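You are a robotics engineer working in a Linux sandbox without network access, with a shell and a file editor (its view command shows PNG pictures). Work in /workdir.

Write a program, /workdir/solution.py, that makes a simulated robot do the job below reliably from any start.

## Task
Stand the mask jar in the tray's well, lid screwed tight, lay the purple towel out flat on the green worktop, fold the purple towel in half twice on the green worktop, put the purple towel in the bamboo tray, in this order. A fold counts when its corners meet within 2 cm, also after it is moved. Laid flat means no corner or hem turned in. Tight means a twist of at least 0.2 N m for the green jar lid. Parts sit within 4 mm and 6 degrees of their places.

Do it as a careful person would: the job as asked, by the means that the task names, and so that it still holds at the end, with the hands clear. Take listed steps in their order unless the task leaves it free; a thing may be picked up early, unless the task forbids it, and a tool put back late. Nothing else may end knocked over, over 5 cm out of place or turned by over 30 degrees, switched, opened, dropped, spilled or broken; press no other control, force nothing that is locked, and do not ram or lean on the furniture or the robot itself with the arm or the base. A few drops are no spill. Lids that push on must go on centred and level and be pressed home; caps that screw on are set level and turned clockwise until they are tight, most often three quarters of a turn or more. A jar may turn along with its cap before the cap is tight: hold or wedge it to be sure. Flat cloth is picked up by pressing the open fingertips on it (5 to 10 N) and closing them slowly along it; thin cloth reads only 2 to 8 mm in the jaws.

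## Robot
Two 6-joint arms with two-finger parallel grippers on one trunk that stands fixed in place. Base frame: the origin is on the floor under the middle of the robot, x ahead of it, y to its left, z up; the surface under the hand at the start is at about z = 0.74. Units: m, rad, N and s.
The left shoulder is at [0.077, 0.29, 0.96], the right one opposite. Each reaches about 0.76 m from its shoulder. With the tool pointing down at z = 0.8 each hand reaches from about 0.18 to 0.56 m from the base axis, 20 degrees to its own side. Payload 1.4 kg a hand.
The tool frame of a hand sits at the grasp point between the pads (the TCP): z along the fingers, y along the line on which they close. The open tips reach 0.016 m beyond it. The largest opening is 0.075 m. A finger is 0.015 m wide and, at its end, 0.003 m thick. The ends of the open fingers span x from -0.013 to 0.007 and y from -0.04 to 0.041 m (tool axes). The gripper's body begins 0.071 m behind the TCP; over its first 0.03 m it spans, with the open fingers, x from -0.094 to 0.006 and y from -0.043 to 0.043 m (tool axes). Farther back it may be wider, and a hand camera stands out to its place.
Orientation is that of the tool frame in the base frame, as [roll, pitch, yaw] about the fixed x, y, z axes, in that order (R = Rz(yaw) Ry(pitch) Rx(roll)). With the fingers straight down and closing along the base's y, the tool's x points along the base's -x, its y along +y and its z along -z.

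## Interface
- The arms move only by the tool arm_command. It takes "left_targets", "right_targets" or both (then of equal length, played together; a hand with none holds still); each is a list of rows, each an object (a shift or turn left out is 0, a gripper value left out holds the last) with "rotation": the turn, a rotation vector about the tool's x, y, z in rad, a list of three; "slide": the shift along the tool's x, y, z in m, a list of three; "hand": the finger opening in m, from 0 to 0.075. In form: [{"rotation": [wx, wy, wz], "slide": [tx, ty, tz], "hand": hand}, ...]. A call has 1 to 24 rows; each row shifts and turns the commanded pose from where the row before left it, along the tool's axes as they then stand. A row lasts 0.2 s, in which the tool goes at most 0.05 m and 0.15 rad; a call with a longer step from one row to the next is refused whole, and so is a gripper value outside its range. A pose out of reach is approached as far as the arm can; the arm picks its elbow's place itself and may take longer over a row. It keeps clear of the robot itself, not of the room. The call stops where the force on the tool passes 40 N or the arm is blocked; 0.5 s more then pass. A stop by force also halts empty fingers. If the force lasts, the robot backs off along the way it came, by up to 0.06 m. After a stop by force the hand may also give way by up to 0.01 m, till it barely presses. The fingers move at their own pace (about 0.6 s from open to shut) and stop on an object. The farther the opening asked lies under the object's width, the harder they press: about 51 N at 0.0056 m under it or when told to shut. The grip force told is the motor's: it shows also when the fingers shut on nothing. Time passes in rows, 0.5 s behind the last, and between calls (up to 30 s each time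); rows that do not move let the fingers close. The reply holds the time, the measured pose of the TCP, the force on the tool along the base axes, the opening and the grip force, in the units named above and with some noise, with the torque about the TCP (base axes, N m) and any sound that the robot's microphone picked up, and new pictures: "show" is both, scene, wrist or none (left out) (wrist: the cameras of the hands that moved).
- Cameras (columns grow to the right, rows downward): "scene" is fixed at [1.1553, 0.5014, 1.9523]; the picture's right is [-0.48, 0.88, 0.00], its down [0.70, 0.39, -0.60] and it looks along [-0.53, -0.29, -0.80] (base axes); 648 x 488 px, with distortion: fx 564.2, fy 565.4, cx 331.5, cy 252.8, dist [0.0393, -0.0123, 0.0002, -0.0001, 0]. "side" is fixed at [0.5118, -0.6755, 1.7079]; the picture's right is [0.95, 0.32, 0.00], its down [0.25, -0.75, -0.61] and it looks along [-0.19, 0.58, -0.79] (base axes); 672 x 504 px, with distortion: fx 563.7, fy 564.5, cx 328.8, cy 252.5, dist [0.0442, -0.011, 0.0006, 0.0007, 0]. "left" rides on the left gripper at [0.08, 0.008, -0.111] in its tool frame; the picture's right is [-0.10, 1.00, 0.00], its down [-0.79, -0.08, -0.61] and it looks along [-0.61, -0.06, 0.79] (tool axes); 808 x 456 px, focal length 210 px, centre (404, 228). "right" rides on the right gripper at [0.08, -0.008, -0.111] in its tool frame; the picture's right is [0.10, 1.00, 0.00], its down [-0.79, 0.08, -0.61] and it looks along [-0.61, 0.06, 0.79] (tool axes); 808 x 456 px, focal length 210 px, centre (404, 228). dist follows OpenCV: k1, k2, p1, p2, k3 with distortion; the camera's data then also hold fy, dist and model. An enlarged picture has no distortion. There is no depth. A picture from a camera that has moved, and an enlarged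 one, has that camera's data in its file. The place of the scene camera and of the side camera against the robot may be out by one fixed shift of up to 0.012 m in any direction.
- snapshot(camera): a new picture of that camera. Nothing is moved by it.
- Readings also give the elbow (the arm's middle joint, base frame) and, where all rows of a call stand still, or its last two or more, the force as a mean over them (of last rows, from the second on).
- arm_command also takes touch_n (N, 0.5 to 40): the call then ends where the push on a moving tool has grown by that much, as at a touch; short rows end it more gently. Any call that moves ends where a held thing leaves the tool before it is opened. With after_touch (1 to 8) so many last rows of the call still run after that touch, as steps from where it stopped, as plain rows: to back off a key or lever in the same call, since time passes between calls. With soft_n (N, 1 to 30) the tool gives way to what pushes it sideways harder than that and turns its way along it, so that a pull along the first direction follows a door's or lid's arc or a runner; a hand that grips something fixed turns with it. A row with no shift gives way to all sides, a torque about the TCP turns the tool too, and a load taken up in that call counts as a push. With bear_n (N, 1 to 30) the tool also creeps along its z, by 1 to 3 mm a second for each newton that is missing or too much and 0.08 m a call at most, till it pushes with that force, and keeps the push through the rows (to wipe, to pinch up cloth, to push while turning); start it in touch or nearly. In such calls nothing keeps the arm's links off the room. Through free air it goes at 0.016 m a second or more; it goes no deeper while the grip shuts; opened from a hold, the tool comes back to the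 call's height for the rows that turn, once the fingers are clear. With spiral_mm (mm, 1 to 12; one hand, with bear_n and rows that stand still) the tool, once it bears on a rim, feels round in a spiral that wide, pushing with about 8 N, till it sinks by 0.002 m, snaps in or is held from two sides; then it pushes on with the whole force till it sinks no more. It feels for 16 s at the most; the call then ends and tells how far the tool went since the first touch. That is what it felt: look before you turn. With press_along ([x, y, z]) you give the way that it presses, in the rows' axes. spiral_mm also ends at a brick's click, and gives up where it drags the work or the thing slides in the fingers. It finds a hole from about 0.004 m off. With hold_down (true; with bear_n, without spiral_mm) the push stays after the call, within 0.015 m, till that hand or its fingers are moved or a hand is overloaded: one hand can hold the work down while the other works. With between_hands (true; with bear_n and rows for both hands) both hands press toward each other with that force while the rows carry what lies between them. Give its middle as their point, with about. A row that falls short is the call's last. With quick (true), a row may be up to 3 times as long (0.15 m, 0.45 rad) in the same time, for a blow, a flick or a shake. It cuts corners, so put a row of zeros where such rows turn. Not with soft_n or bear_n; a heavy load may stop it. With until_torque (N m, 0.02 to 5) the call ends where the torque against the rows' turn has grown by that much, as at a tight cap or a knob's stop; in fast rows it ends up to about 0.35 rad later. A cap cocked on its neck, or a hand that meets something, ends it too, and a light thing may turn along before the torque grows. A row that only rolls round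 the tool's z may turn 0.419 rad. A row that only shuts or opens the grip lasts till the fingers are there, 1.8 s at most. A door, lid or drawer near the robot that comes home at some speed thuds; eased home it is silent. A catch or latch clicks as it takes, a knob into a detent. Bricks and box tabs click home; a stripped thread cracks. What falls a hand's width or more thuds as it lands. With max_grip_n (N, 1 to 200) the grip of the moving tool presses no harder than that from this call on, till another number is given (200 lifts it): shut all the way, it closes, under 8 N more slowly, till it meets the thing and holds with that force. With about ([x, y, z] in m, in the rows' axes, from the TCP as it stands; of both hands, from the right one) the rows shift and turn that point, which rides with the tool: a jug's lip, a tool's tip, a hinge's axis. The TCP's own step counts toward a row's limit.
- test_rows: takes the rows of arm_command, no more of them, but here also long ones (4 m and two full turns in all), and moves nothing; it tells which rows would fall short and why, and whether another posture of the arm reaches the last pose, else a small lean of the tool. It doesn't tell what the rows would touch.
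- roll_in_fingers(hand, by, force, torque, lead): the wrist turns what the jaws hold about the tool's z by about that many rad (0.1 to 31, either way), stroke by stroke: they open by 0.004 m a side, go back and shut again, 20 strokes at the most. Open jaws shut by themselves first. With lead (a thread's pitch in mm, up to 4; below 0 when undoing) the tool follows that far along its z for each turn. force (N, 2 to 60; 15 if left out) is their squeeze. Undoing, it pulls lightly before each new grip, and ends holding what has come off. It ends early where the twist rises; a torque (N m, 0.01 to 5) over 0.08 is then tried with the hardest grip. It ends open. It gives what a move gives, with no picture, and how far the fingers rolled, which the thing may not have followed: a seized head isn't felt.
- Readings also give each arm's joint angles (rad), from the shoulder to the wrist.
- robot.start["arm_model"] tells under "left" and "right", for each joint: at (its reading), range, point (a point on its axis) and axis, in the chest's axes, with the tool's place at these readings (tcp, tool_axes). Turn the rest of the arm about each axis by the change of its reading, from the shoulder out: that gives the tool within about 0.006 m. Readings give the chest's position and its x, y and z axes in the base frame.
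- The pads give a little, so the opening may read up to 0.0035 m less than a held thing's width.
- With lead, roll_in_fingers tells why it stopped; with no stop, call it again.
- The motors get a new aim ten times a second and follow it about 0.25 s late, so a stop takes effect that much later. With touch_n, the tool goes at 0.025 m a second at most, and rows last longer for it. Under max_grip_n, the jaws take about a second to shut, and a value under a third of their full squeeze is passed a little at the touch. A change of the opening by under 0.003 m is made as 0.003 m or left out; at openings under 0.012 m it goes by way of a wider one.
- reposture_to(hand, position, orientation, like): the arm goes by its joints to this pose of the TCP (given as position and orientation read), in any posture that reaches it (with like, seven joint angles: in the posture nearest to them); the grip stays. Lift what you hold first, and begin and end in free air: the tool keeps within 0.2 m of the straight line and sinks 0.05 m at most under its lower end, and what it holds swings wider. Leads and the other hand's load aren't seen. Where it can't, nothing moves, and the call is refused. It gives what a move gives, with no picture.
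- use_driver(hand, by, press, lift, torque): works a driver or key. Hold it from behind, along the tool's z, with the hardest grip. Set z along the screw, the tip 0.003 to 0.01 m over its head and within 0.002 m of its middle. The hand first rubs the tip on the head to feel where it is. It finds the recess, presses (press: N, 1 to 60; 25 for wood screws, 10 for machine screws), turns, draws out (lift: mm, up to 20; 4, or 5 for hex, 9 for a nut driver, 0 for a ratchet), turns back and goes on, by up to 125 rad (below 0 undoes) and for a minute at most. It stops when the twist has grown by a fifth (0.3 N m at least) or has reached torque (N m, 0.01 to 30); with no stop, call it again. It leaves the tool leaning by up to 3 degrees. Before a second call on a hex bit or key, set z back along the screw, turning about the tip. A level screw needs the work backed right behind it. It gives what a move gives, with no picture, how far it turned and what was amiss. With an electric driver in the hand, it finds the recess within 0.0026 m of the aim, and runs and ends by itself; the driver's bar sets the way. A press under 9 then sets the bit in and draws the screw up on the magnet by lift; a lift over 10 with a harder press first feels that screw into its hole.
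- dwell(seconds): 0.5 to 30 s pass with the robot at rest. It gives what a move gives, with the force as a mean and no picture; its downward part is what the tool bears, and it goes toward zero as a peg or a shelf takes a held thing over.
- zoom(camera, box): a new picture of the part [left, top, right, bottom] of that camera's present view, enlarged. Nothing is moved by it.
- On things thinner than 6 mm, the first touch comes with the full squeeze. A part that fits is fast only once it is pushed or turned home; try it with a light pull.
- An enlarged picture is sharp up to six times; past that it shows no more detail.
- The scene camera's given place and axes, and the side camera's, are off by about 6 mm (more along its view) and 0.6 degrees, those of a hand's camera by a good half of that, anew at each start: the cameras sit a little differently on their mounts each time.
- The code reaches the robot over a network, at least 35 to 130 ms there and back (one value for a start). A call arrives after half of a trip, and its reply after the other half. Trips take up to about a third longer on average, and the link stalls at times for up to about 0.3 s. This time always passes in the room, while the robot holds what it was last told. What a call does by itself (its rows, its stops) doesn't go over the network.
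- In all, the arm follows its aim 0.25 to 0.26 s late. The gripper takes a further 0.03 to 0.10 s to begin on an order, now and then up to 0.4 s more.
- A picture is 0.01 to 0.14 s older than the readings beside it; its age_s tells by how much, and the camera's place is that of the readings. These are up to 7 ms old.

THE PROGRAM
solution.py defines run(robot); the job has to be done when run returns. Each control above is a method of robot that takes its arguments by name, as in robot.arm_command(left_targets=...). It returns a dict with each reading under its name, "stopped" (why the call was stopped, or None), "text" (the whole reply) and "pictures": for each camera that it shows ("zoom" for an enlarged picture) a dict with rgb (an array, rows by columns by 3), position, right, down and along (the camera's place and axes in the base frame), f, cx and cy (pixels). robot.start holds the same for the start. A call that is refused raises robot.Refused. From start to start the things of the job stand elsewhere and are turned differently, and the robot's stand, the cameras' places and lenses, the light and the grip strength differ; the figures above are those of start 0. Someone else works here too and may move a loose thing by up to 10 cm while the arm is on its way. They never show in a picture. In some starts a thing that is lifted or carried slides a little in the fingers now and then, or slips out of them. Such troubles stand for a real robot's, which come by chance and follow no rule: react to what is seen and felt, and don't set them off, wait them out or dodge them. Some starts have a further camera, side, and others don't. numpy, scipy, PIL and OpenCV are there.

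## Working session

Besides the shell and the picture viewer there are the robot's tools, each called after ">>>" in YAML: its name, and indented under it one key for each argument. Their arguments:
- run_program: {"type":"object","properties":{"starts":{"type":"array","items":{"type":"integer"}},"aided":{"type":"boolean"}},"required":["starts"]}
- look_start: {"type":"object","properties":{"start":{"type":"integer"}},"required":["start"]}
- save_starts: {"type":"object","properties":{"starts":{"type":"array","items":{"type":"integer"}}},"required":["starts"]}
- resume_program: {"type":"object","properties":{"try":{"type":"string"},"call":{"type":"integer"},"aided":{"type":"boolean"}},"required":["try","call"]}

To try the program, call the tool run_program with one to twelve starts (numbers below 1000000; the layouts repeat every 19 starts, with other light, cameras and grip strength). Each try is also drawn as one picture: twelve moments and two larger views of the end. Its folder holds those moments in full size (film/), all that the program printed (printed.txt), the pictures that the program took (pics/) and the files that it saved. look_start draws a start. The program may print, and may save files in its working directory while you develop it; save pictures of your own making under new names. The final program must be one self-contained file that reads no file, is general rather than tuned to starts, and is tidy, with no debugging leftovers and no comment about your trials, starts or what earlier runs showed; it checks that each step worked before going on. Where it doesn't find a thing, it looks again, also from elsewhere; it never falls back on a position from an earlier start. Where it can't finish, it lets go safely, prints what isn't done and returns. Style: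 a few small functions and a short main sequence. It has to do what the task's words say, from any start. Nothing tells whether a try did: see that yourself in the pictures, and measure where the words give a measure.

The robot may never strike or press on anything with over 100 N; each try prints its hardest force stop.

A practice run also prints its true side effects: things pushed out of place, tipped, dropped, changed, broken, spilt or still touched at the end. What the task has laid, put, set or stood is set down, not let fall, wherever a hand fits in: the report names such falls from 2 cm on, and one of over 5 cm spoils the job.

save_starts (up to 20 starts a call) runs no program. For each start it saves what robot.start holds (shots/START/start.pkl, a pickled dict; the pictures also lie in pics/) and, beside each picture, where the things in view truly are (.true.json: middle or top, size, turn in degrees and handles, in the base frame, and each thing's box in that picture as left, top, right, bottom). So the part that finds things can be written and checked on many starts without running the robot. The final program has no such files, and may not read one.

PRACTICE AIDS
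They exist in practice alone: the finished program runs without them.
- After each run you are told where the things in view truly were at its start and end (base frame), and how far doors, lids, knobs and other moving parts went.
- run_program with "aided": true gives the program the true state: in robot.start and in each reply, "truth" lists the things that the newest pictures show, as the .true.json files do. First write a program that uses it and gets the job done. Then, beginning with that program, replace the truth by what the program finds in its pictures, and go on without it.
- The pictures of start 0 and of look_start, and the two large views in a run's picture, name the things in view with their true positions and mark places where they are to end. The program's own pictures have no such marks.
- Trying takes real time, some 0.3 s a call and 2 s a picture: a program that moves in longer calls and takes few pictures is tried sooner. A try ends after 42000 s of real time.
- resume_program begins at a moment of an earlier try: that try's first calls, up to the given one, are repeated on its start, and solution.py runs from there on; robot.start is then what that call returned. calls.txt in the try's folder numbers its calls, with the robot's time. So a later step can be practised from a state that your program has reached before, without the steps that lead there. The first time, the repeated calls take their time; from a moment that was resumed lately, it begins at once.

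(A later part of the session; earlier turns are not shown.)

>>> run_program:
  starts: [1,2,3,4,5,6,7,9,11,15,10,14]
  aided: true

```text
start 1: the program ran to its end; ended at 2088 s after 1021 calls; force stops 0; side effects: none; picture: runs/102_start1/film.png
truly, at the start (base frame, m): mask jar middle [0.62, 0.358, 0.764], turned 161.0 degrees; green jar lid middle [0.433, 0.34, 0.747], turned 95.0 degrees; purple towel middle [0.547, 0.082, 0.763], its own corners [[0.455, 0.028, 0.743], [0.62, -0.02, 0.743], [0.675, 0.13, 0.743], [0.455, 0.035, 0.776]], 27% lying open; green worktop top [0.585, 0.038, 0.74], turned -90.0 degrees; tray top [0.451, -0.298, 0.745], turned -90.0 degrees; compact lid middle [0.455, 0.62, 0.814], turned to -0.0 degrees (shut 0.0, open 115.0); blush compact middle [0.455, 0.62, 0.805], turned -90.0 degrees; tester wipe middle [0.554, 0.567, 0.804], its own corners [[0.523, 0.6, 0.803], [0.525, 0.54, 0.803], [0.585, 0.534, 0.803], [0.583, 0.594, 0.803]], 100% lying open; stray mascara middle [0.545, 0.68, 0.86], turned 0.0 degrees; tester brush middle [0.488, 0.737, 0.808], turned 86.0 degrees; bamboo tray middle [0.487, -0.298, 0.753], turned -90.0 degrees; tester brush middle [0.488, 0.777, 0.808], turned 86.0 degrees
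truly, at the end (base frame, m): mask jar middle [0.622, -0.312, 0.769], turned 45.0 degrees; green jar lid middle [0.622, -0.312, 0.791], turned 112.0 degrees; purple towel middle [0.403, 0.027, 0.753], its own corners [[0.289, -0.165, 0.743], [0.368, -0.077, 0.764], [0.407, 0.149, 0.749], [0.388, 0.23, 0.745]], 41% lying open; green worktop top [0.585, 0.038, 0.74], turned -90.0 degrees; tray top [0.452, -0.312, 0.745], turned -90.0 degrees; pink scent flask middle [0.425, -0.583, 0.774], turned -85.0 degrees; compact lid middle [0.455, 0.62, 0.814], turned to -0.0 degrees (shut 0.0, open 115.0); blush compact middle [0.455, 0.62, 0.805], turned -90.0 degrees; bamboo tray middle [0.488, -0.312, 0.753], turned -90.0 degrees; tester wipe middle [0.554, 0.567, 0.804], its own corners [[0.523, 0.6, 0.803], [0.525, 0.54, 0.803], [0.585, 0.534, 0.803], [0.583, 0.594, 0.803]], 100% lying open; purple scent flask middle [0.441, -0.653, 0.774], turned -87.0 degrees; stray mascara middle [0.545, 0.68, 0.86], turned 0.0 degrees; atomiser pump middle [0.575, -0.603, 0.782], turned -90.0 degrees; teal scent flask middle [0.433, -0.722, 0.774], turned -97.0 degrees; atomiser pump middle [0.575, -0.653, 0.782], turned -90.0 degrees; tester brush middle [0.488, 0.737, 0.808], turned 86.0 degrees
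truly, parts that move: compact lid turns from 0 (shut) to 115 (open) degrees: -0 at the start, -0 to -0 on the way, -0 at the end
Trying again: the closed jar slipped out of the fingers
Trying again: the fingers missed the towel
Trying again: the fingers missed the towel
Trying again: the fingers missed the towel
Trying again: the fingers missed the towel
Trying again: a hand was stopped on its way
The fold is not true: the towel is spread out again.
Trying again: a hand was stopped over the towel
Trying again: the towel was lost on the way

start 2: the program ran to its end; ended at 1361 s after 673 calls; force stops 0; side effects: none; picture: runs/102_start2/film.png
truly, at the start (base frame, m): mask jar middle [0.554, 0.383, 0.764], turned -53.0 degrees; green jar lid middle [0.461, 0.219, 0.747], turned -75.0 degrees; purple towel middle [0.354, 0.099, 0.764], its own corners [[0.278, 0.022, 0.743], [0.45, 0.011, 0.743], [0.445, 0.189, 0.754], [0.276, 0.038, 0.772]], 27% lying open; green worktop top [0.435, -0.012, 0.74], turned -90.0 degrees; tray top [0.301, -0.348, 0.745], turned -90.0 degrees; compact lid middle [0.305, 0.57, 0.814], turned to -0.0 degrees (shut 0.0, open 115.0); blush compact middle [0.305, 0.57, 0.805], turned -90.0 degrees; tester wipe middle [0.404, 0.517, 0.804], its own corners [[0.373, 0.55, 0.803], [0.375, 0.49, 0.803], [0.435, 0.484, 0.803], [0.433, 0.544, 0.803]], 100% lying open; stray mascara middle [0.395, 0.63, 0.86], turned 0.0 degrees; tester brush middle [0.338, 0.687, 0.808], turned 86.0 degrees; tester brush middle [0.338, 0.727, 0.808], turned 86.0 degrees; bamboo tray middle [0.337, -0.348, 0.753], turned -90.0 degrees; glass cloth middle [0.538, 0.588, 0.803], its own corners [[0.459, 0.66, 0.804], [0.467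, 0.512, 0.803], [0.614, 0.517, 0.803], [0.606, 0.665, 0.803]], 100% lying open
truly, at the end (base frame, m): mask jar middle [0.471, -0.352, 0.769], turned 147.0 degrees; green jar lid middle [0.471, -0.352, 0.791], turned -106.0 degrees; purple towel middle [0.308, -0.352, 0.759], its own corners [[0.192, -0.296, 0.759], [0.211, -0.288, 0.768], [0.213, -0.294, 0.748], [0.214, -0.295, 0.755]], 26% lying open; green worktop top [0.435, -0.012, 0.74], turned -90.0 degrees; tray top [0.301, -0.354, 0.745], turned -89.0 degrees; compact lid middle [0.305, 0.57, 0.814], turned to -0.0 degrees (shut 0.0, open 115.0); blush compact middle [0.305, 0.57, 0.805], turned -90.0 degrees; tester wipe middle [0.404, 0.517, 0.804], its own corners [[0.373, 0.55, 0.803], [0.375, 0.49, 0.803], [0.435, 0.484, 0.803], [0.433, 0.544, 0.803]], 100% lying open; bamboo tray middle [0.337, -0.354, 0.753], turned -89.0 degrees; stray mascara middle [0.395, 0.63, 0.86], turned 0.0 degrees; pink scent flask middle [0.275, -0.633, 0.774], turned -85.0 degrees; tester brush middle [0.338, 0.687, 0.808], turned 86.0 degrees; atomiser pump middle [0.425, -0.653, 0.782], turned -90.0 degrees; glass cloth middle [0.538, 0.588, 0.803], its own corners [[0.459, 0.66, 0.804], [0.467, 0.512, 0.803], [0.614, 0.517, 0.803], [0.606, 0.665, 0.803]], 100% lying open; purple scent flask middle [0.291, -0.703, 0.774], turned -87.0 degrees; tester brush middle [0.338, 0.727, 0.808], turned 86.0 degrees
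truly, parts that move: compact lid turns from 0 (shut) to 115 (open) degrees: -0 at the start, -0 to -0 on the way, -0 at the end; shaker cup turns from 0 (shut) to 360 (open) degrees: -0 at the start, -0 to -0 on the way, -0 at the end; 30 second key slides from 0 (shut) to 2 (open) mm: -0 at the start, -0 to -0 on the way, -0 at the end
Trying again: the towel was not found
Trying again: a hand was stopped over the towel
Trying again: the towel was lost on the way
Trying again: the towel was lost on the way
Trying again: the fingers missed the towel

start 3: the program ran to its end; ended at 1656 s after 811 calls; force stops 0; side effects: none; picture: runs/102_start3/film.png
truly, at the start (base frame, m): mask jar middle [0.559, 0.282, 0.764], turned 117.0 degrees; green jar lid middle [0.297, 0.427, 0.747], turned 39.0 degrees; purple towel middle [0.525, 0.118, 0.764], its own corners [[0.438, 0.046, 0.743], [0.606, 0.015, 0.743], [0.593, 0.191, 0.762], [0.436, 0.079, 0.773]], 26% lying open; green worktop top [0.535, 0.038, 0.74], turned -90.0 degrees; tray top [0.401, -0.298, 0.745], turned -90.0 degrees; compact lid middle [0.405, 0.62, 0.814], turned to -0.0 degrees (shut 0.0, open 115.0); blush compact middle [0.405, 0.62, 0.805], turned -90.0 degrees; bamboo tray middle [0.437, -0.298, 0.753], turned -90.0 degrees; tester wipe middle [0.504, 0.567, 0.804], its own corners [[0.473, 0.6, 0.803], [0.475, 0.54, 0.803], [0.535, 0.534, 0.803], [0.533, 0.594, 0.803]], 100% lying open; stray mascara middle [0.495, 0.68, 0.86], turned 0.0 degrees; tester brush middle [0.438, 0.737, 0.808], turned 86.0 degrees; tester brush middle [0.438, 0.777, 0.808], turned 86.0 degrees
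truly, at the end (base frame, m): mask jar middle [0.57, -0.3, 0.769], turned -7.0 degrees; green jar lid middle [0.57, -0.3, 0.791], turned 111.0 degrees; purple towel middle [0.402, -0.312, 0.757], its own corners [[0.304, -0.258, 0.753], [0.312, -0.243, 0.748], [0.295, -0.243, 0.765], [0.295, -0.246, 0.755]], 27% lying open; green worktop top [0.535, 0.038, 0.74], turned -90.0 degrees; tray top [0.401, -0.3, 0.745], turned -90.0 degrees; pink scent flask middle [0.375, -0.583, 0.774], turned -85.0 degrees; compact lid middle [0.405, 0.62, 0.814], turned to -0.0 degrees (shut 0.0, open 115.0); blush compact middle [0.405, 0.62, 0.805], turned -90.0 degrees; bamboo tray middle [0.437, -0.3, 0.753], turned -90.0 degrees; tester wipe middle [0.504, 0.567, 0.804], its own corners [[0.473, 0.6, 0.803], [0.475, 0.54, 0.803], [0.535, 0.534, 0.803], [0.533, 0.594, 0.803]], 100% lying open; purple scent flask middle [0.391, -0.653, 0.774], turned -87.0 degrees; atomiser pump middle [0.525, -0.603, 0.782], turned -90.0 degrees; stray mascara middle [0.495, 0.68, 0.86], turned 0.0 degrees; atomiser pump middle [0.525, -0.653, 0.782], turned -90.0 degrees; teal scent flask middle [0.383, -0.722, 0.774], turned -97.0 degrees; pump holder middle [0.525, -0.653, 0.769], turned -90.0 degrees
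truly, parts that move: compact lid turns from 0 (shut) to 115 (open) degrees: -0 at the start, -0 to -0 on the way, -0 at the end; shaker cup turns from 0 (shut) to 360 (open) degrees: -0 at the start, -0 to -0 on the way, -0 at the end
Trying again: a hand was stopped on its way
Trying again: the towel was lost on the way
Trying again: the fingers missed the towel
The fold is not true: the towel is spread out again.
Trying again: a hand was stopped on its way

start 4: the program ran to its end; ended at 2054 s after 1094 calls; force stops 0; side effects: none; picture: runs/102_start4/film.png
truly, at the start (base frame, m): mask jar middle [0.332, 0.252, 0.764], turned -62.0 degrees; green jar lid middle [0.66, 0.279, 0.747], turned 65.0 degrees; purple towel middle [0.562, 0.068, 0.763], its own corners [[0.467, 0.021, 0.743], [0.619, -0.05, 0.743], [0.712, 0.092, 0.749], [0.469, 0.046, 0.769]], 28% lying open; green worktop top [0.535, -0.012, 0.74], turned -90.0 degrees; tray top [0.401, -0.348, 0.745], turned -90.0 degrees; compact lid middle [0.405, 0.57, 0.814], turned to -0.0 degrees (shut 0.0, open 115.0); blush compact middle [0.405, 0.57, 0.805], turned -90.0 degrees; tester wipe middle [0.504, 0.517, 0.804], its own corners [[0.473, 0.55, 0.803], [0.475, 0.49, 0.803], [0.535, 0.484, 0.803], [0.533, 0.544, 0.803]], 100% lying open; stray mascara middle [0.495, 0.63, 0.86], turned 0.0 degrees; tester brush middle [0.438, 0.687, 0.808], turned 86.0 degrees; bamboo tray middle [0.437, -0.348, 0.753], turned -90.0 degrees; tester brush middle [0.438, 0.727, 0.808], turned 86.0 degrees; glass cloth middle [0.638, 0.588, 0.803], its own corners [[0.559, 0.66, 0.804], [0.567, 0.512, 0.803], [0.714, 0.517, 0.803], [0.706, 0.665, 0.803]], 100% lying open
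truly, at the end (base frame, m): mask jar middle [0.571, -0.35, 0.769], turned 170.0 degrees; green jar lid middle [0.571, -0.35, 0.791], turned 69.0 degrees; purple towel middle [0.551, 0.017, 0.75], its own corners [[0.648, -0.198, 0.743], [0.451, -0.143, 0.752], [0.632, 0.186, 0.743], [0.411, 0.152, 0.743]], 55% lying open; green worktop top [0.535, -0.012, 0.74], turned -90.0 degrees; tray top [0.402, -0.354, 0.745], turned -89.0 degrees; compact lid middle [0.405, 0.57, 0.814], turned to -0.0 degrees (shut 0.0, open 115.0); blush compact middle [0.405, 0.57, 0.805], turned -90.0 degrees; bamboo tray middle [0.438, -0.353, 0.753], turned -89.0 degrees; tester wipe middle [0.504, 0.517, 0.804], its own corners [[0.473, 0.55, 0.803], [0.475, 0.49, 0.803], [0.535, 0.484, 0.803], [0.533, 0.544, 0.803]], 100% lying open; pink scent flask middle [0.375, -0.633, 0.774], turned -85.0 degrees; stray mascara middle [0.495, 0.63, 0.86], turned 0.0 degrees; tester brush middle [0.438, 0.687, 0.808], turned 86.0 degrees; purple scent flask middle [0.391, -0.703, 0.774], turned -87.0 degrees; atomiser pump middle [0.525, -0.653, 0.782], turned -90.0 degrees; tester brush middle [0.438, 0.727, 0.808], turned 86.0 degrees; atomiser pump middle [0.525, -0.703, 0.782], turned -90.0 degrees
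truly, parts that move: compact lid turns from 0 (shut) to 115 (open) degrees: -0 at the start, -0 to -0 on the way, -0 at the end; shaker cup turns from 0 (shut) to 360 (open) degrees: -0 at the start, -0 to -0 on the way, -0 at the end
The fold is not true: the towel is spread out again.
Trying again: the fingers missed the towel
Trying again: no way was found to reach the towel
Trying again: a hand was stopped on its way
Trying again: the fingers missed the towel
Trying again: the fingers missed the towel
Trying again: the towel was lost on the way

start 5: the program ran to its end; ended at 1678 s after 840 calls; force stops 0; side effects: none; picture: runs/102_start5/film.png
truly, at the start (base frame, m): mask jar middle [0.366, 0.229, 0.764], turned 138.0 degrees; green jar lid middle [0.389, 0.393, 0.747], turned 128.0 degrees; purple towel middle [0.415, 0.008, 0.766], its own corners [[0.326, -0.039, 0.743], [0.478, -0.104, 0.743], [0.521, 0.068, 0.743], [0.326, -0.022, 0.785]], 24% lying open; green worktop top [0.435, -0.012, 0.74], turned -90.0 degrees; tray top [0.301, -0.348, 0.745], turned -90.0 degrees; bamboo tray middle [0.337, -0.348, 0.753], turned -90.0 degrees; tester wipe middle [0.404, 0.517, 0.804], its own corners [[0.373, 0.55, 0.803], [0.375, 0.49, 0.803], [0.435, 0.484, 0.803], [0.433, 0.544, 0.803]], 100% lying open; compact lid middle [0.305, 0.57, 0.814], turned to -0.0 degrees (shut 0.0, open 115.0)
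truly, at the end (base frame, m): mask jar middle [0.471, -0.348, 0.769], turned 19.0 degrees; green jar lid middle [0.471, -0.348, 0.791], turned 129.0 degrees; purple towel middle [0.302, -0.35, 0.759], its own corners [[0.205, -0.292, 0.754], [0.208, -0.275, 0.751], [0.2, -0.285, 0.765], [0.194, -0.288, 0.758]], 26% lying open; green worktop top [0.435, -0.012, 0.74], turned -90.0 degrees; tray top [0.301, -0.348, 0.745], turned -90.0 degrees; compact lid middle [0.305, 0.57, 0.814], turned to -0.0 degrees (shut 0.0, open 115.0); blush compact middle [0.305, 0.57, 0.805], turned -90.0 degrees; tester wipe middle [0.404, 0.517, 0.804], its own corners [[0.373, 0.55, 0.803], [0.375, 0.49, 0.803], [0.435, 0.484, 0.803], [0.433, 0.544, 0.803]], 100% lying open; bamboo tray middle [0.337, -0.348, 0.753], turned -90.0 degrees; stray mascara middle [0.395, 0.63, 0.86], turned 0.0 degrees; pink scent flask middle [0.275, -0.633, 0.774], turned -85.0 degrees; tester brush middle [0.338, 0.687, 0.808], turned 86.0 degrees; atomiser pump middle [0.425, -0.653, 0.782], turned -90.0 degrees; purple scent flask middle [0.291, -0.703, 0.774], turned -87.0 degrees; glass cloth middle [0.538, 0.588, 0.803], its own corners [[0.459, 0.66, 0.804], [0.467, 0.512, 0.803], [0.614, 0.517, 0.803], [0.606, 0.665, 0.803]], 100% lying open; tester brush middle [0.338, 0.727, 0.808], turned 86.0 degrees
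truly, parts that move: compact lid turns from 0 (shut) to 115 (open) degrees: -0 at the start, -0 to -0 on the way, -0 at the end; shaker cup turns from 0 (shut) to 360 (open) degrees: -0 at the start, -0 to -0 on the way, -0 at the end
Trying again: the fingers missed the towel
The fold is not true: the towel is spread out again.
Trying again: the fingers missed the towel
Trying again: the fingers missed the towel
Trying again: the fingers missed the towel
Trying again: the fingers missed the towel
Trying again: the fingers missed the towel
Trying again: the towel was not found
Trying again: the fingers missed the towel

start 6: the program ran to its end; ended at 1103 s after 598 calls; force stops 0; side effects: none; picture: runs/102_start6/film.png
truly, at the start (base frame, m): mask jar middle [0.444, 0.321, 0.764], turned 47.0 degrees; green jar lid middle [0.365, 0.188, 0.747], turned 69.0 degrees; purple towel middle [0.416, 0.055, 0.765], its own corners [[0.322, 0.017, 0.743], [0.462, -0.07, 0.743], [0.534, 0.103, 0.743], [0.313, 0.085, 0.762]], 26% lying open; green worktop top [0.435, -0.012, 0.74], turned -90.0 degrees; tray top [0.301, -0.348, 0.745], turned -90.0 degrees; bamboo tray middle [0.337, -0.348, 0.753], turned -90.0 degrees; tester wipe middle [0.404, 0.517, 0.804], its own corners [[0.373, 0.55, 0.803], [0.375, 0.49, 0.803], [0.435, 0.484, 0.803], [0.433, 0.544, 0.803]], 100% lying open
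truly, at the end (base frame, m): mask jar middle [0.469, -0.359, 0.769], turned -47.0 degrees; green jar lid middle [0.469, -0.359, 0.79], turned 110.0 degrees; purple towel middle [0.301, -0.37, 0.759], its own corners [[0.201, -0.293, 0.75], [0.203, -0.314, 0.755], [0.2, -0.327, 0.761], [0.202, -0.313, 0.771]], 27% lying open; green worktop top [0.435, -0.012, 0.74], turned -90.0 degrees; tray top [0.3, -0.369, 0.745], turned -87.0 degrees; compact lid middle [0.305, 0.57, 0.814], turned to -0.0 degrees (shut 0.0, open 115.0); tester wipe middle [0.404, 0.517, 0.804], its own corners [[0.373, 0.55, 0.803], [0.375, 0.49, 0.803], [0.435, 0.484, 0.803], [0.433, 0.544, 0.803]], 100% lying open; blush compact middle [0.305, 0.57, 0.805], turned -90.0 degrees; bamboo tray middle [0.337, -0.367, 0.753], turned -87.0 degrees; stray mascara middle [0.395, 0.63, 0.86], turned 0.0 degrees; pink scent flask middle [0.275, -0.633, 0.774], turned -85.0 degrees; atomiser pump middle [0.425, -0.653, 0.782], turned -90.0 degrees; tester brush middle [0.338, 0.687, 0.808], turned 86.0 degrees; glass cloth middle [0.538, 0.588, 0.803], its own corners [[0.459, 0.66, 0.804], [0.467, 0.512, 0.803], [0.614, 0.517, 0.803], [0.606, 0.665, 0.803]], 100% lying open; purple scent flask middle [0.291, -0.703, 0.774], turned -87.0 degrees; tester brush middle [0.338, 0.727, 0.808], turned 86.0 degrees
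truly, parts that move: compact lid turns from 0 (shut) to 115 (open) degrees: -0 at the start, -0 to -0 on the way, -0 at the end; shaker cup turns from 0 (shut) to 360 (open) degrees: -0 at the start, -0 to -0 on the way, -0 at the end
Trying again: the towel was not found
Trying again: the fingers missed the towel

start 7: the program ran to its end; ended at 1314 s after 732 calls; force stops 0; side effects: none; picture: runs/102_start7/film.png
truly, at the start (base frame, m): mask jar middle [0.315, 0.23, 0.764], turned 95.0 degrees; green jar lid middle [0.519, 0.296, 0.747], turned -33.0 degrees; purple towel middle [0.552, 0.049, 0.764], its own corners [[0.462, 0.003, 0.743], [0.617, -0.064, 0.743], [0.69, 0.079, 0.754], [0.458, 0.025, 0.762]], 26% lying open; green worktop top [0.535, -0.012, 0.74], turned -90.0 degrees; tray top [0.401, -0.348, 0.745], turned -90.0 degrees; compact lid middle [0.405, 0.57, 0.814], turned to -0.0 degrees (shut 0.0, open 115.0); blush compact middle [0.405, 0.57, 0.805], turned -90.0 degrees; stray mascara middle [0.495, 0.63, 0.86], turned 0.0 degrees; tester wipe middle [0.504, 0.517, 0.804], its own corners [[0.473, 0.55, 0.803], [0.475, 0.49, 0.803], [0.535, 0.484, 0.803], [0.533, 0.544, 0.803]], 100% lying open; bamboo tray middle [0.437, -0.348, 0.753], turned -90.0 degrees; tester brush middle [0.438, 0.687, 0.808], turned 86.0 degrees; tester brush middle [0.438, 0.727, 0.808], turned 86.0 degrees
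truly, at the end (base frame, m): mask jar middle [0.571, -0.35, 0.769], turned -67.0 degrees; green jar lid middle [0.571, -0.35, 0.791], turned -65.0 degrees; purple towel middle [0.405, -0.356, 0.759], its own corners [[0.301, -0.282, 0.749], [0.305, -0.297, 0.756], [0.301, -0.308, 0.759], [0.309, -0.289, 0.766]], 27% lying open; green worktop top [0.535, -0.012, 0.74], turned -90.0 degrees; tray top [0.402, -0.355, 0.745], turned -89.0 degrees; compact lid middle [0.405, 0.57, 0.814], turned to -0.0 degrees (shut 0.0, open 115.0); blush compact middle [0.405, 0.57, 0.805], turned -90.0 degrees; bamboo tray middle [0.438, -0.354, 0.753], turned -89.0 degrees; tester wipe middle [0.504, 0.517, 0.804], its own corners [[0.473, 0.55, 0.803], [0.475, 0.49, 0.803], [0.535, 0.484, 0.803], [0.533, 0.544, 0.803]], 100% lying open; pink scent flask middle [0.375, -0.633, 0.774], turned -85.0 degrees; stray mascara middle [0.495, 0.63, 0.86], turned 0.0 degrees; tester brush middle [0.438, 0.687, 0.808], turned 86.0 degrees; purple scent flask middle [0.391, -0.703, 0.774], turned -87.0 degrees; atomiser pump middle [0.525, -0.653, 0.782], turned -90.0 degrees; tester brush middle [0.438, 0.727, 0.808], turned 86.0 degrees; atomiser pump middle [0.525, -0.703, 0.782], turned -90.0 degrees
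truly, parts that move: compact lid turns from 0 (shut) to 115 (open) degrees: -0 at the start, -0 to -0 on the way, -0 at the end
Trying again: the fingers missed the towel
Trying again: no way was found to reach the towel
Trying again: a hand was stopped on its way

start 9: the program ran to its end; ended at 1260 s after 687 calls; force stops 0; side effects: none; picture: runs/102_start9/film.png
truly, at the start (base frame, m): mask jar middle [0.371, 0.307, 0.764], turned 146.0 degrees; green jar lid middle [0.294, 0.088, 0.747], turned -149.0 degrees; purple towel middle [0.428, 0.023, 0.763], its own corners [[0.337, -0.041, 0.743], [0.503, -0.078, 0.743], [0.504, 0.11, 0.756], [0.35, -0.041, 0.781]], 26% lying open; green worktop top [0.485, -0.062, 0.74], turned -90.0 degrees; tray top [0.351, -0.397, 0.745], turned -90.0 degrees; bamboo tray middle [0.387, -0.397, 0.753], turned -90.0 degrees; tester wipe middle [0.454, 0.467, 0.804], its own corners [[0.423, 0.5, 0.803], [0.425, 0.44, 0.803], [0.485, 0.434, 0.803], [0.483, 0.494, 0.803]], 100% lying open; compact lid middle [0.355, 0.52, 0.814], turned to -0.0 degrees (shut 0.0, open 115.0); blush compact middle [0.355, 0.52, 0.805], turned -90.0 degrees
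truly, at the end (base frame, m): mask jar middle [0.519, -0.397, 0.769], turned 6.0 degrees; green jar lid middle [0.519, -0.397, 0.791], turned -111.0 degrees; purple towel middle [0.356, -0.397, 0.759], its own corners [[0.25, -0.343, 0.76], [0.254, -0.341, 0.772], [0.261, -0.319, 0.748], [0.258, -0.335, 0.756]], 27% lying open; green worktop top [0.485, -0.062, 0.74], turned -90.0 degrees; tray top [0.35, -0.397, 0.745], turned -90.0 degrees; compact lid middle [0.355, 0.52, 0.814], turned to -0.0 degrees (shut 0.0, open 115.0); blush compact middle [0.355, 0.52, 0.805], turned -90.0 degrees; tester wipe middle [0.454, 0.467, 0.804], its own corners [[0.423, 0.5, 0.803], [0.425, 0.44, 0.803], [0.485, 0.434, 0.803], [0.483, 0.494, 0.803]], 100% lying open; stray mascara middle [0.445, 0.58, 0.86], turned 0.0 degrees; bamboo tray middle [0.386, -0.397, 0.753], turned -90.0 degrees; tester brush middle [0.388, 0.637, 0.808], turned 86.0 degrees; tester brush middle [0.388, 0.677, 0.808], turned 86.0 degrees; pink scent flask middle [0.325, -0.683, 0.774], turned -85.0 degrees; glass cloth middle [0.588, 0.538, 0.803], its own corners [[0.509, 0.61, 0.804], [0.517, 0.462, 0.803], [0.664, 0.467, 0.803], [0.656, 0.615, 0.803]], 100% lying open; atomiser pump middle [0.475, -0.703, 0.782], turned -90.0 degrees; purple scent flask middle [0.341, -0.753, 0.774], turned -87.0 degrees
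truly, parts that move: compact lid turns from 0 (shut) to 115 (open) degrees: -0 at the start, -0 to -0 on the way, -0 at the end; shaker cup turns from 0 (shut) to 360 (open) degrees: -0 at the start, -0 to -0 on the way, -0 at the end
Trying again: the towel was not found
Trying again: a hand was stopped over the towel

start 11: the program ran to its end; ended at 1231 s after 652 calls; force stops 0; side effects: none; picture: runs/102_start11/film.png
truly, at the start (base frame, m): mask jar middle [0.498, 0.17, 0.764], turned 72.0 degrees; green jar lid middle [0.252, 0.165, 0.747], turned -137.0 degrees; purple towel middle [0.394, 0.081, 0.764], its own corners [[0.312, 0.024, 0.743], [0.472, -0.017, 0.743], [0.531, 0.095, 0.743], [0.301, 0.04, 0.759]], 26% lying open; green worktop top [0.435, -0.062, 0.74], turned -90.0 degrees; tray top [0.301, -0.397, 0.745], turned -90.0 degrees; compact lid middle [0.305, 0.52, 0.814], turned to -0.0 degrees (shut 0.0, open 115.0); blush compact middle [0.305, 0.52, 0.805], turned -90.0 degrees; stray mascara middle [0.395, 0.58, 0.86], turned 0.0 degrees; tester wipe middle [0.404, 0.467, 0.804], its own corners [[0.373, 0.5, 0.803], [0.375, 0.44, 0.803], [0.435, 0.434, 0.803], [0.433, 0.494, 0.803]], 100% lying open; tester brush middle [0.338, 0.637, 0.808], turned 86.0 degrees; bamboo tray middle [0.337, -0.397, 0.753], turned -90.0 degrees; tester brush middle [0.338, 0.677, 0.808], turned 86.0 degrees; glass cloth middle [0.538, 0.538, 0.803], its own corners [[0.459, 0.61, 0.804], [0.467, 0.462, 0.803], [0.614, 0.467, 0.803], [0.606, 0.615, 0.803]], 100% lying open
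truly, at the end (base frame, m): mask jar middle [0.47, -0.397, 0.769], turned -86.0 degrees; green jar lid middle [0.47, -0.397, 0.791], turned -101.0 degrees; purple towel middle [0.304, -0.396, 0.759], its own corners [[0.193, -0.343, 0.763], [0.202, -0.34, 0.767], [0.206, -0.328, 0.748], [0.2, -0.338, 0.752]], 26% lying open; green worktop top [0.435, -0.062, 0.74], turned -90.0 degrees; tray top [0.301, -0.398, 0.745], turned -90.0 degrees; compact lid middle [0.305, 0.52, 0.814], turned to -0.0 degrees (shut 0.0, open 115.0); blush compact middle [0.305, 0.52, 0.805], turned -90.0 degrees; tester wipe middle [0.404, 0.467, 0.804], its own corners [[0.373, 0.5, 0.803], [0.374, 0.44, 0.803], [0.435, 0.434, 0.803], [0.433, 0.494, 0.803]], 100% lying open; stray mascara middle [0.395, 0.58, 0.86], turned 0.0 degrees; bamboo tray middle [0.337, -0.398, 0.753], turned -90.0 degrees; tester brush middle [0.338, 0.637, 0.808], turned 86.0 degrees; tester brush middle [0.338, 0.677, 0.808], turned 86.0 degrees; glass cloth middle [0.538, 0.538, 0.803], its own corners [[0.459, 0.61, 0.804], [0.467, 0.462, 0.803], [0.614, 0.467, 0.803], [0.606, 0.615, 0.803]], 100% lying open; pink scent flask middle [0.275, -0.683, 0.774], turned -85.0 degrees; atomiser pump middle [0.425, -0.703, 0.782], turned -90.0 degrees; purple scent flask middle [0.291, -0.753, 0.774], turned -87.0 degrees
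truly, parts that move: compact lid turns from 0 (shut) to 115 (open) degrees: -0 at the start, -0 to -0 on the way, -0 at the end; shaker cup turns from 0 (shut) to 360 (open) degrees: -0 at the start, -0 to -0 on the way, -0 at the end
Trying again: the towel was not found

start 15: the program ran to its end; ended at 1906 s after 922 calls; force stops 0; side effects: none; picture: runs/102_start15/film.png
truly, at the start (base frame, m): mask jar middle [0.674, 0.35, 0.764], turned -63.0 degrees; green jar lid middle [0.506, 0.318, 0.747], turned 99.0 degrees; purple towel middle [0.498, 0.033, 0.764], its own corners [[0.412, 0.013, 0.743], [0.532, -0.09, 0.743], [0.633, 0.034, 0.759], [0.398, 0.012, 0.777]], 27% lying open; tray top [0.401, -0.298, 0.745], turned -90.0 degrees; compact lid middle [0.405, 0.62, 0.814], turned to -0.0 degrees (shut 0.0, open 115.0); blush compact middle [0.405, 0.62, 0.805], turned -90.0 degrees; tester wipe middle [0.504, 0.567, 0.804], its own corners [[0.473, 0.6, 0.803], [0.475, 0.54, 0.803], [0.535, 0.534, 0.803], [0.533, 0.594, 0.803]], 100% lying open; stray mascara middle [0.495, 0.68, 0.86], turned 0.0 degrees; bamboo tray middle [0.437, -0.298, 0.753], turned -90.0 degrees; tester brush middle [0.438, 0.737, 0.808], turned 86.0 degrees; tester brush middle [0.438, 0.777, 0.808], turned 86.0 degrees
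truly, at the end (base frame, m): mask jar middle [0.572, -0.306, 0.769], turned -179.0 degrees; green jar lid middle [0.572, -0.306, 0.791], turned 111.0 degrees; purple towel middle [0.427, 0.138, 0.744], its own corners [[0.596, -0.038, 0.743], [0.327, -0.095, 0.743], [0.285, 0.25, 0.743], [0.518, 0.379, 0.745]], 93% lying open; green worktop top [0.535, 0.038, 0.74], turned -90.0 degrees; tray top [0.403, -0.32, 0.745], turned -85.0 degrees; pink scent flask middle [0.375, -0.583, 0.774], turned -85.0 degrees; compact lid middle [0.405, 0.62, 0.814], turned to -0.0 degrees (shut 0.0, open 115.0); bamboo tray middle [0.439, -0.317, 0.753], turned -85.0 degrees; blush compact middle [0.405, 0.62, 0.805], turned -90.0 degrees; tester wipe middle [0.504, 0.567, 0.804], its own corners [[0.473, 0.6, 0.803], [0.475, 0.54, 0.803], [0.535, 0.534, 0.803], [0.533, 0.594, 0.803]], 100% lying open; purple scent flask middle [0.391, -0.653, 0.774], turned -87.0 degrees; atomiser pump middle [0.525, -0.603, 0.782], turned -90.0 degrees; stray mascara middle [0.495, 0.68, 0.86], turned 0.0 degrees; atomiser pump middle [0.525, -0.653, 0.782], turned -90.0 degrees; teal scent flask middle [0.383, -0.722, 0.774], turned -97.0 degrees; pump holder middle [0.525, -0.653, 0.769], turned -90.0 degrees
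truly, parts that move: compact lid turns from 0 (shut) to 115 (open) degrees: -0 at the start, -0 to -0 on the way, -0 at the end; shaker cup turns from 0 (shut) to 360 (open) degrees: -0 at the start, -0 to -0 on the way, -0 at the end
Trying again: the fingers missed the towel
The fold is not true: the towel is spread out again.
Trying again: the towel was not found
Trying again: a hand was stopped on its way
The fold is not true: the towel is spread out again.
Trying again: the towel was lost on the way
Trying again: the fingers missed the towel

start 10: the program ran to its end; ended at 1711 s after 830 calls; force stops 0; side effects: none; picture: runs/102_start10/film.png
truly, at the start (base frame, m): mask jar middle [0.444, 0.243, 0.764], turned 123.0 degrees; green jar lid middle [0.353, 0.292, 0.747], turned 148.0 degrees; purple towel middle [0.441, 0.039, 0.766], its own corners [[0.352, 0.016, 0.743], [0.477, -0.083, 0.743], [0.558, 0.067, 0.755], [0.346, 0.032, 0.777]], 25% lying open; green worktop top [0.535, -0.012, 0.74], turned -90.0 degrees; tray top [0.401, -0.348, 0.745], turned -90.0 degrees; compact lid middle [0.405, 0.57, 0.814], turned to -0.0 degrees (shut 0.0, open 115.0); blush compact middle [0.405, 0.57, 0.805], turned -90.0 degrees; stray mascara middle [0.495, 0.63, 0.86], turned 0.0 degrees; tester wipe middle [0.504, 0.517, 0.804], its own corners [[0.473, 0.55, 0.803], [0.475, 0.49, 0.803], [0.535, 0.484, 0.803], [0.533, 0.544, 0.803]], 100% lying open; bamboo tray middle [0.437, -0.348, 0.753], turned -90.0 degrees; tester brush middle [0.438, 0.687, 0.808], turned 86.0 degrees; tester brush middle [0.438, 0.727, 0.808], turned 86.0 degrees
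truly, at the end (base frame, m): mask jar middle [0.571, -0.356, 0.769], turned 7.0 degrees; green jar lid middle [0.571, -0.356, 0.791], turned 157.0 degrees; purple towel middle [0.405, -0.358, 0.759], its own corners [[0.298, -0.307, 0.765], [0.3, -0.29, 0.76], [0.31, -0.293, 0.754], [0.314, -0.278, 0.75]], 26% lying open; green worktop top [0.535, -0.012, 0.74], turned -90.0 degrees; tray top [0.401, -0.355, 0.745], turned -90.0 degrees; compact lid middle [0.405, 0.57, 0.814], turned to -0.0 degrees (shut 0.0, open 115.0); blush compact middle [0.405, 0.57, 0.805], turned -90.0 degrees; bamboo tray middle [0.438, -0.355, 0.753], turned -90.0 degrees; tester wipe middle [0.504, 0.517, 0.804], its own corners [[0.473, 0.55, 0.803], [0.475, 0.49, 0.803], [0.535, 0.484, 0.803], [0.533, 0.544, 0.803]], 100% lying open; stray mascara middle [0.495, 0.63, 0.86], turned 0.0 degrees; pink scent flask middle [0.375, -0.633, 0.774], turned -85.0 degrees; tester brush middle [0.438, 0.687, 0.808], turned 86.0 degrees; purple scent flask middle [0.391, -0.703, 0.774], turned -87.0 degrees; tester brush middle [0.438, 0.727, 0.808], turned 86.0 degrees; atomiser pump middle [0.525, -0.653, 0.782], turned -90.0 degrees; atomiser pump middle [0.525, -0.703, 0.782], turned -90.0 degrees
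truly, parts that move: compact lid turns from 0 (shut) to 115 (open) degrees: -0 at the start, -0 to -0 on the way, -0 at the end; shaker cup turns from 0 (shut) to 360 (open) degrees: -0 at the start, -0 to -0 on the way, -0 at the end
Trying again: the fingers missed the towel
Trying again: a hand was stopped on its way
The fold is not true: the towel is spread out again.
Trying again: the fingers missed the towel
Trying again: the fingers missed the towel
Trying again: the fingers missed the towel
The fold is not true: the towel is spread out again.
Trying again: the fingers missed the towel

start 14: the program ran to its end; ended at 1907 s after 920 calls; force stops 0; side effects: none; picture: runs/102_start14/film.png
truly, at the start (base frame, m): mask jar middle [0.506, 0.336, 0.764], turned 11.0 degrees; green jar lid middle [0.432, 0.227, 0.747], turned -24.0 degrees; purple towel middle [0.466, 0.062, 0.762], its own corners [[0.374, 0.005, 0.743], [0.54, -0.039, 0.743], [0.602, 0.11, 0.743], [0.375, 0.006, 0.769]], 27% lying open; green worktop top [0.535, -0.012, 0.74], turned -90.0 degrees; tray top [0.401, -0.348, 0.745], turned -90.0 degrees; bamboo tray middle [0.437, -0.348, 0.753], turned -90.0 degrees
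truly, at the end (base frame, m): mask jar middle [0.571, -0.351, 0.769], turned 163.0 degrees; green jar lid middle [0.571, -0.351, 0.791], turned -8.0 degrees; purple towel middle [0.368, 0.017, 0.743], its own corners [[0.202, -0.171, 0.738], [0.471, -0.217, 0.743], [0.529, 0.216, 0.745], [0.253, 0.244, 0.744]], 99% lying open; green worktop top [0.535, -0.012, 0.74], turned -90.0 degrees; tray top [0.401, -0.35, 0.745], turned -90.0 degrees; compact lid middle [0.405, 0.57, 0.814], turned to -0.0 degrees (shut 0.0, open 115.0); blush compact middle [0.405, 0.57, 0.805], turned -90.0 degrees; bamboo tray middle [0.437, -0.35, 0.753], turned -90.0 degrees; tester wipe middle [0.504, 0.517, 0.804], its own corners [[0.473, 0.55, 0.803], [0.475, 0.49, 0.803], [0.535, 0.484, 0.803], [0.533, 0.544, 0.803]], 100% lying open; pink scent flask middle [0.375, -0.633, 0.774], turned -85.0 degrees; stray mascara middle [0.495, 0.63, 0.86], turned 0.0 degrees; tester brush middle [0.438, 0.687, 0.808], turned 86.0 degrees; purple scent flask middle [0.391, -0.703, 0.774], turned -87.0 degrees; atomiser pump middle [0.525, -0.653, 0.782], turned -90.0 degrees; tester brush middle [0.438, 0.727, 0.808], turned 86.0 degrees; atomiser pump middle [0.525, -0.703, 0.782], turned -90.0 degrees
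truly, parts that move: compact lid turns from 0 (shut) to 115 (open) degrees: -0 at the start, -0 to -0 on the way, -0 at the end
Trying again: a hand was stopped on its way
The fold is not true: the towel is spread out again.
Trying again: the fingers missed the towel
Trying again: the towel was not found
Trying again: the towel was lost on the way
Trying again: the fingers missed the towel
```

```bash
cd /workdir/dev; python3 ft.py 102 | tail -80
```

```text
102/1 L -8  2 R  11 24 | al  2   8  13 ac  -5 -10 -21 =25 | al  2  12  15 ac -17 -21 -22 =27
102/1 L  0 10 R   2  7 | al  8  14   6 ac   3  -2   0 =14 | al  8  17   5 ac  -2  -9   1 =19
102/1 L-10  3 R   5 18 | al  3  10  10 ac  -7 -12 -11 =16 | al  0   8   7 ac -11 -21 -17 =22
102/10 L  2  2 R   5 17 | al  3  14   5 ac   3  -2  -3 =14 | al  1  10   0 ac  -5 -12  -5 =16
102/10 L -4 -5 R   4 26 | al -4   6   5 ac  -3  -5  -7 =10 | al-15  -4  -3 ac -19 -23 -17 =24
102/10 L -7  6 R  15 22 | al  5  14  16 ac  -6  -6 -20 =26 | al  4  14  16 ac -15 -12 -29 =33
102/11 L-10  4 R   2 17 | al  4   5   6 ac -10 -15 -17 =18 | al -2   2  -1 ac -15 -20 -15 =20
102/11 L -1  2 R  -4 24 | al  2  15   7 ac  -2 -26 -17 =30 | al  0  17  11 ac -18 -40 -26 =43
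102/11 L -2  7 R   6  7 | al  8  13   3 ac  -2  -7  -4 =15 | al  6  14   5 ac -10 -15 -12 =21
102/14 L -1  2 R  10 11 | al  2  -3 -15 ac   0   8 -10 =22 | al  2   0 -21 ac -16  -8 -22 =30
102/15 L  1  9 R   0 14 | al  9  16   4 ac   1   1   2 =16 | al  0   8  -4 ac -14 -20 -11 =22
102/15 L -3  1 R  -3 15 | al  1   7   3 ac  -1   2   9 =10 | al -5   1   0 ac -20 -15  -6 =21
102/15 L -3  0 R   4 24 | al  0  13   4 ac  -1 -11 -20 =20 | al -3   9  -2 ac -14 -24 -23 =26
102/2 L-13  4 R   1 24 | al  4   9  11 ac -14 -32 -42 =43 | al  4   8   9 ac -23 -43 -45 =46
102/2 L  5  7 R   5  5 | al  7  25   6 ac   8   7   8 =26 | al -1  21   2 ac  -1  -2   6 =22
102/3 L -3  6 R   3 21 | al  5  11  -3 ac  -2 -18  -3 =21 | al -1   7  -7 ac -24 -43 -20 =44
102/3 L -1  9 R  -2 17 | al  7  12  12 ac   0   4  -2 =13 | al  9  18  19 ac -15  -3   0 =19
102/4 L -7  5 R   6 16 | al  4   8   7 ac  -6 -10 -10 =13 | al  0   6   0 ac -14 -20 -16 =21
102/5 L-10-13 R  -4 30 | al-12 -14  -3 ac  -6 -13 -10 =19 | al-19 -16  -7 ac -22 -32 -21 =36
102/5 L -5  1 R   4 23 | al  1   8  -7 ac  -5  -2 -12 =18 | al  2  10  -4 ac -14  -5  -8 =14
102/5 L 18  2 R   5 11 | al  1  10  -1 ac  18  16  12 =19 | al -3   7  -4 ac   4   7   7 =11
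102/5 L -1  8 R   1 11 | al  9  17  12 ac  -1  -1  -4 =17 | al  3  14   8 ac -17 -13 -10 =19
102/6 L -1  8 R   6  5 | al  7  14   1 ac   2   3   5 =14 | al  8  19   3 ac  -1   0   7 =19
102/6 L 11 -3 R  -3  8 | al -2   7  -6 ac  11  -2   4 =16 | al  4  13  -1 ac -14 -27 -11 =30
102/6 L -4  7 R  -7 22 | al  6  10   6 ac  -5 -18 -12 =21 | al -2   1  -1 ac -21 -34 -20 =34
102/7 L -2 -1 R   3 25 | al -1   3   3 ac  -1 -13  -5 =13 | al -4   0  -8 ac -15 -26  -7 =26
102/9 L -1  3 R   6 26 | al  4   8   7 ac  -1 -14  -7 =16 | al  2   5   4 ac -12 -26 -14 =26
102/9 L -1  6 R  11 12 | al  6  15   4 ac   0  -9 -16 =17 | al  5  17   9 ac -15 -21 -32 =33
102/9 L -3  7 R   5 14 | al  7  12   9 ac  -2  -8  -9 =14 | al  3  11   7 ac -16 -24 -22 =26
mean   L -2  3 R   3 17 | al  3  10   4 ac  -1  -7  -8 =19 | al  0   9   2 ac -14 -19 -14 =26
sd     L  6  5 R   5  7 | al  4   7   6 ac   6  10  11 = 7 | al  6   8   8 ac   7  12  12 = 9
```

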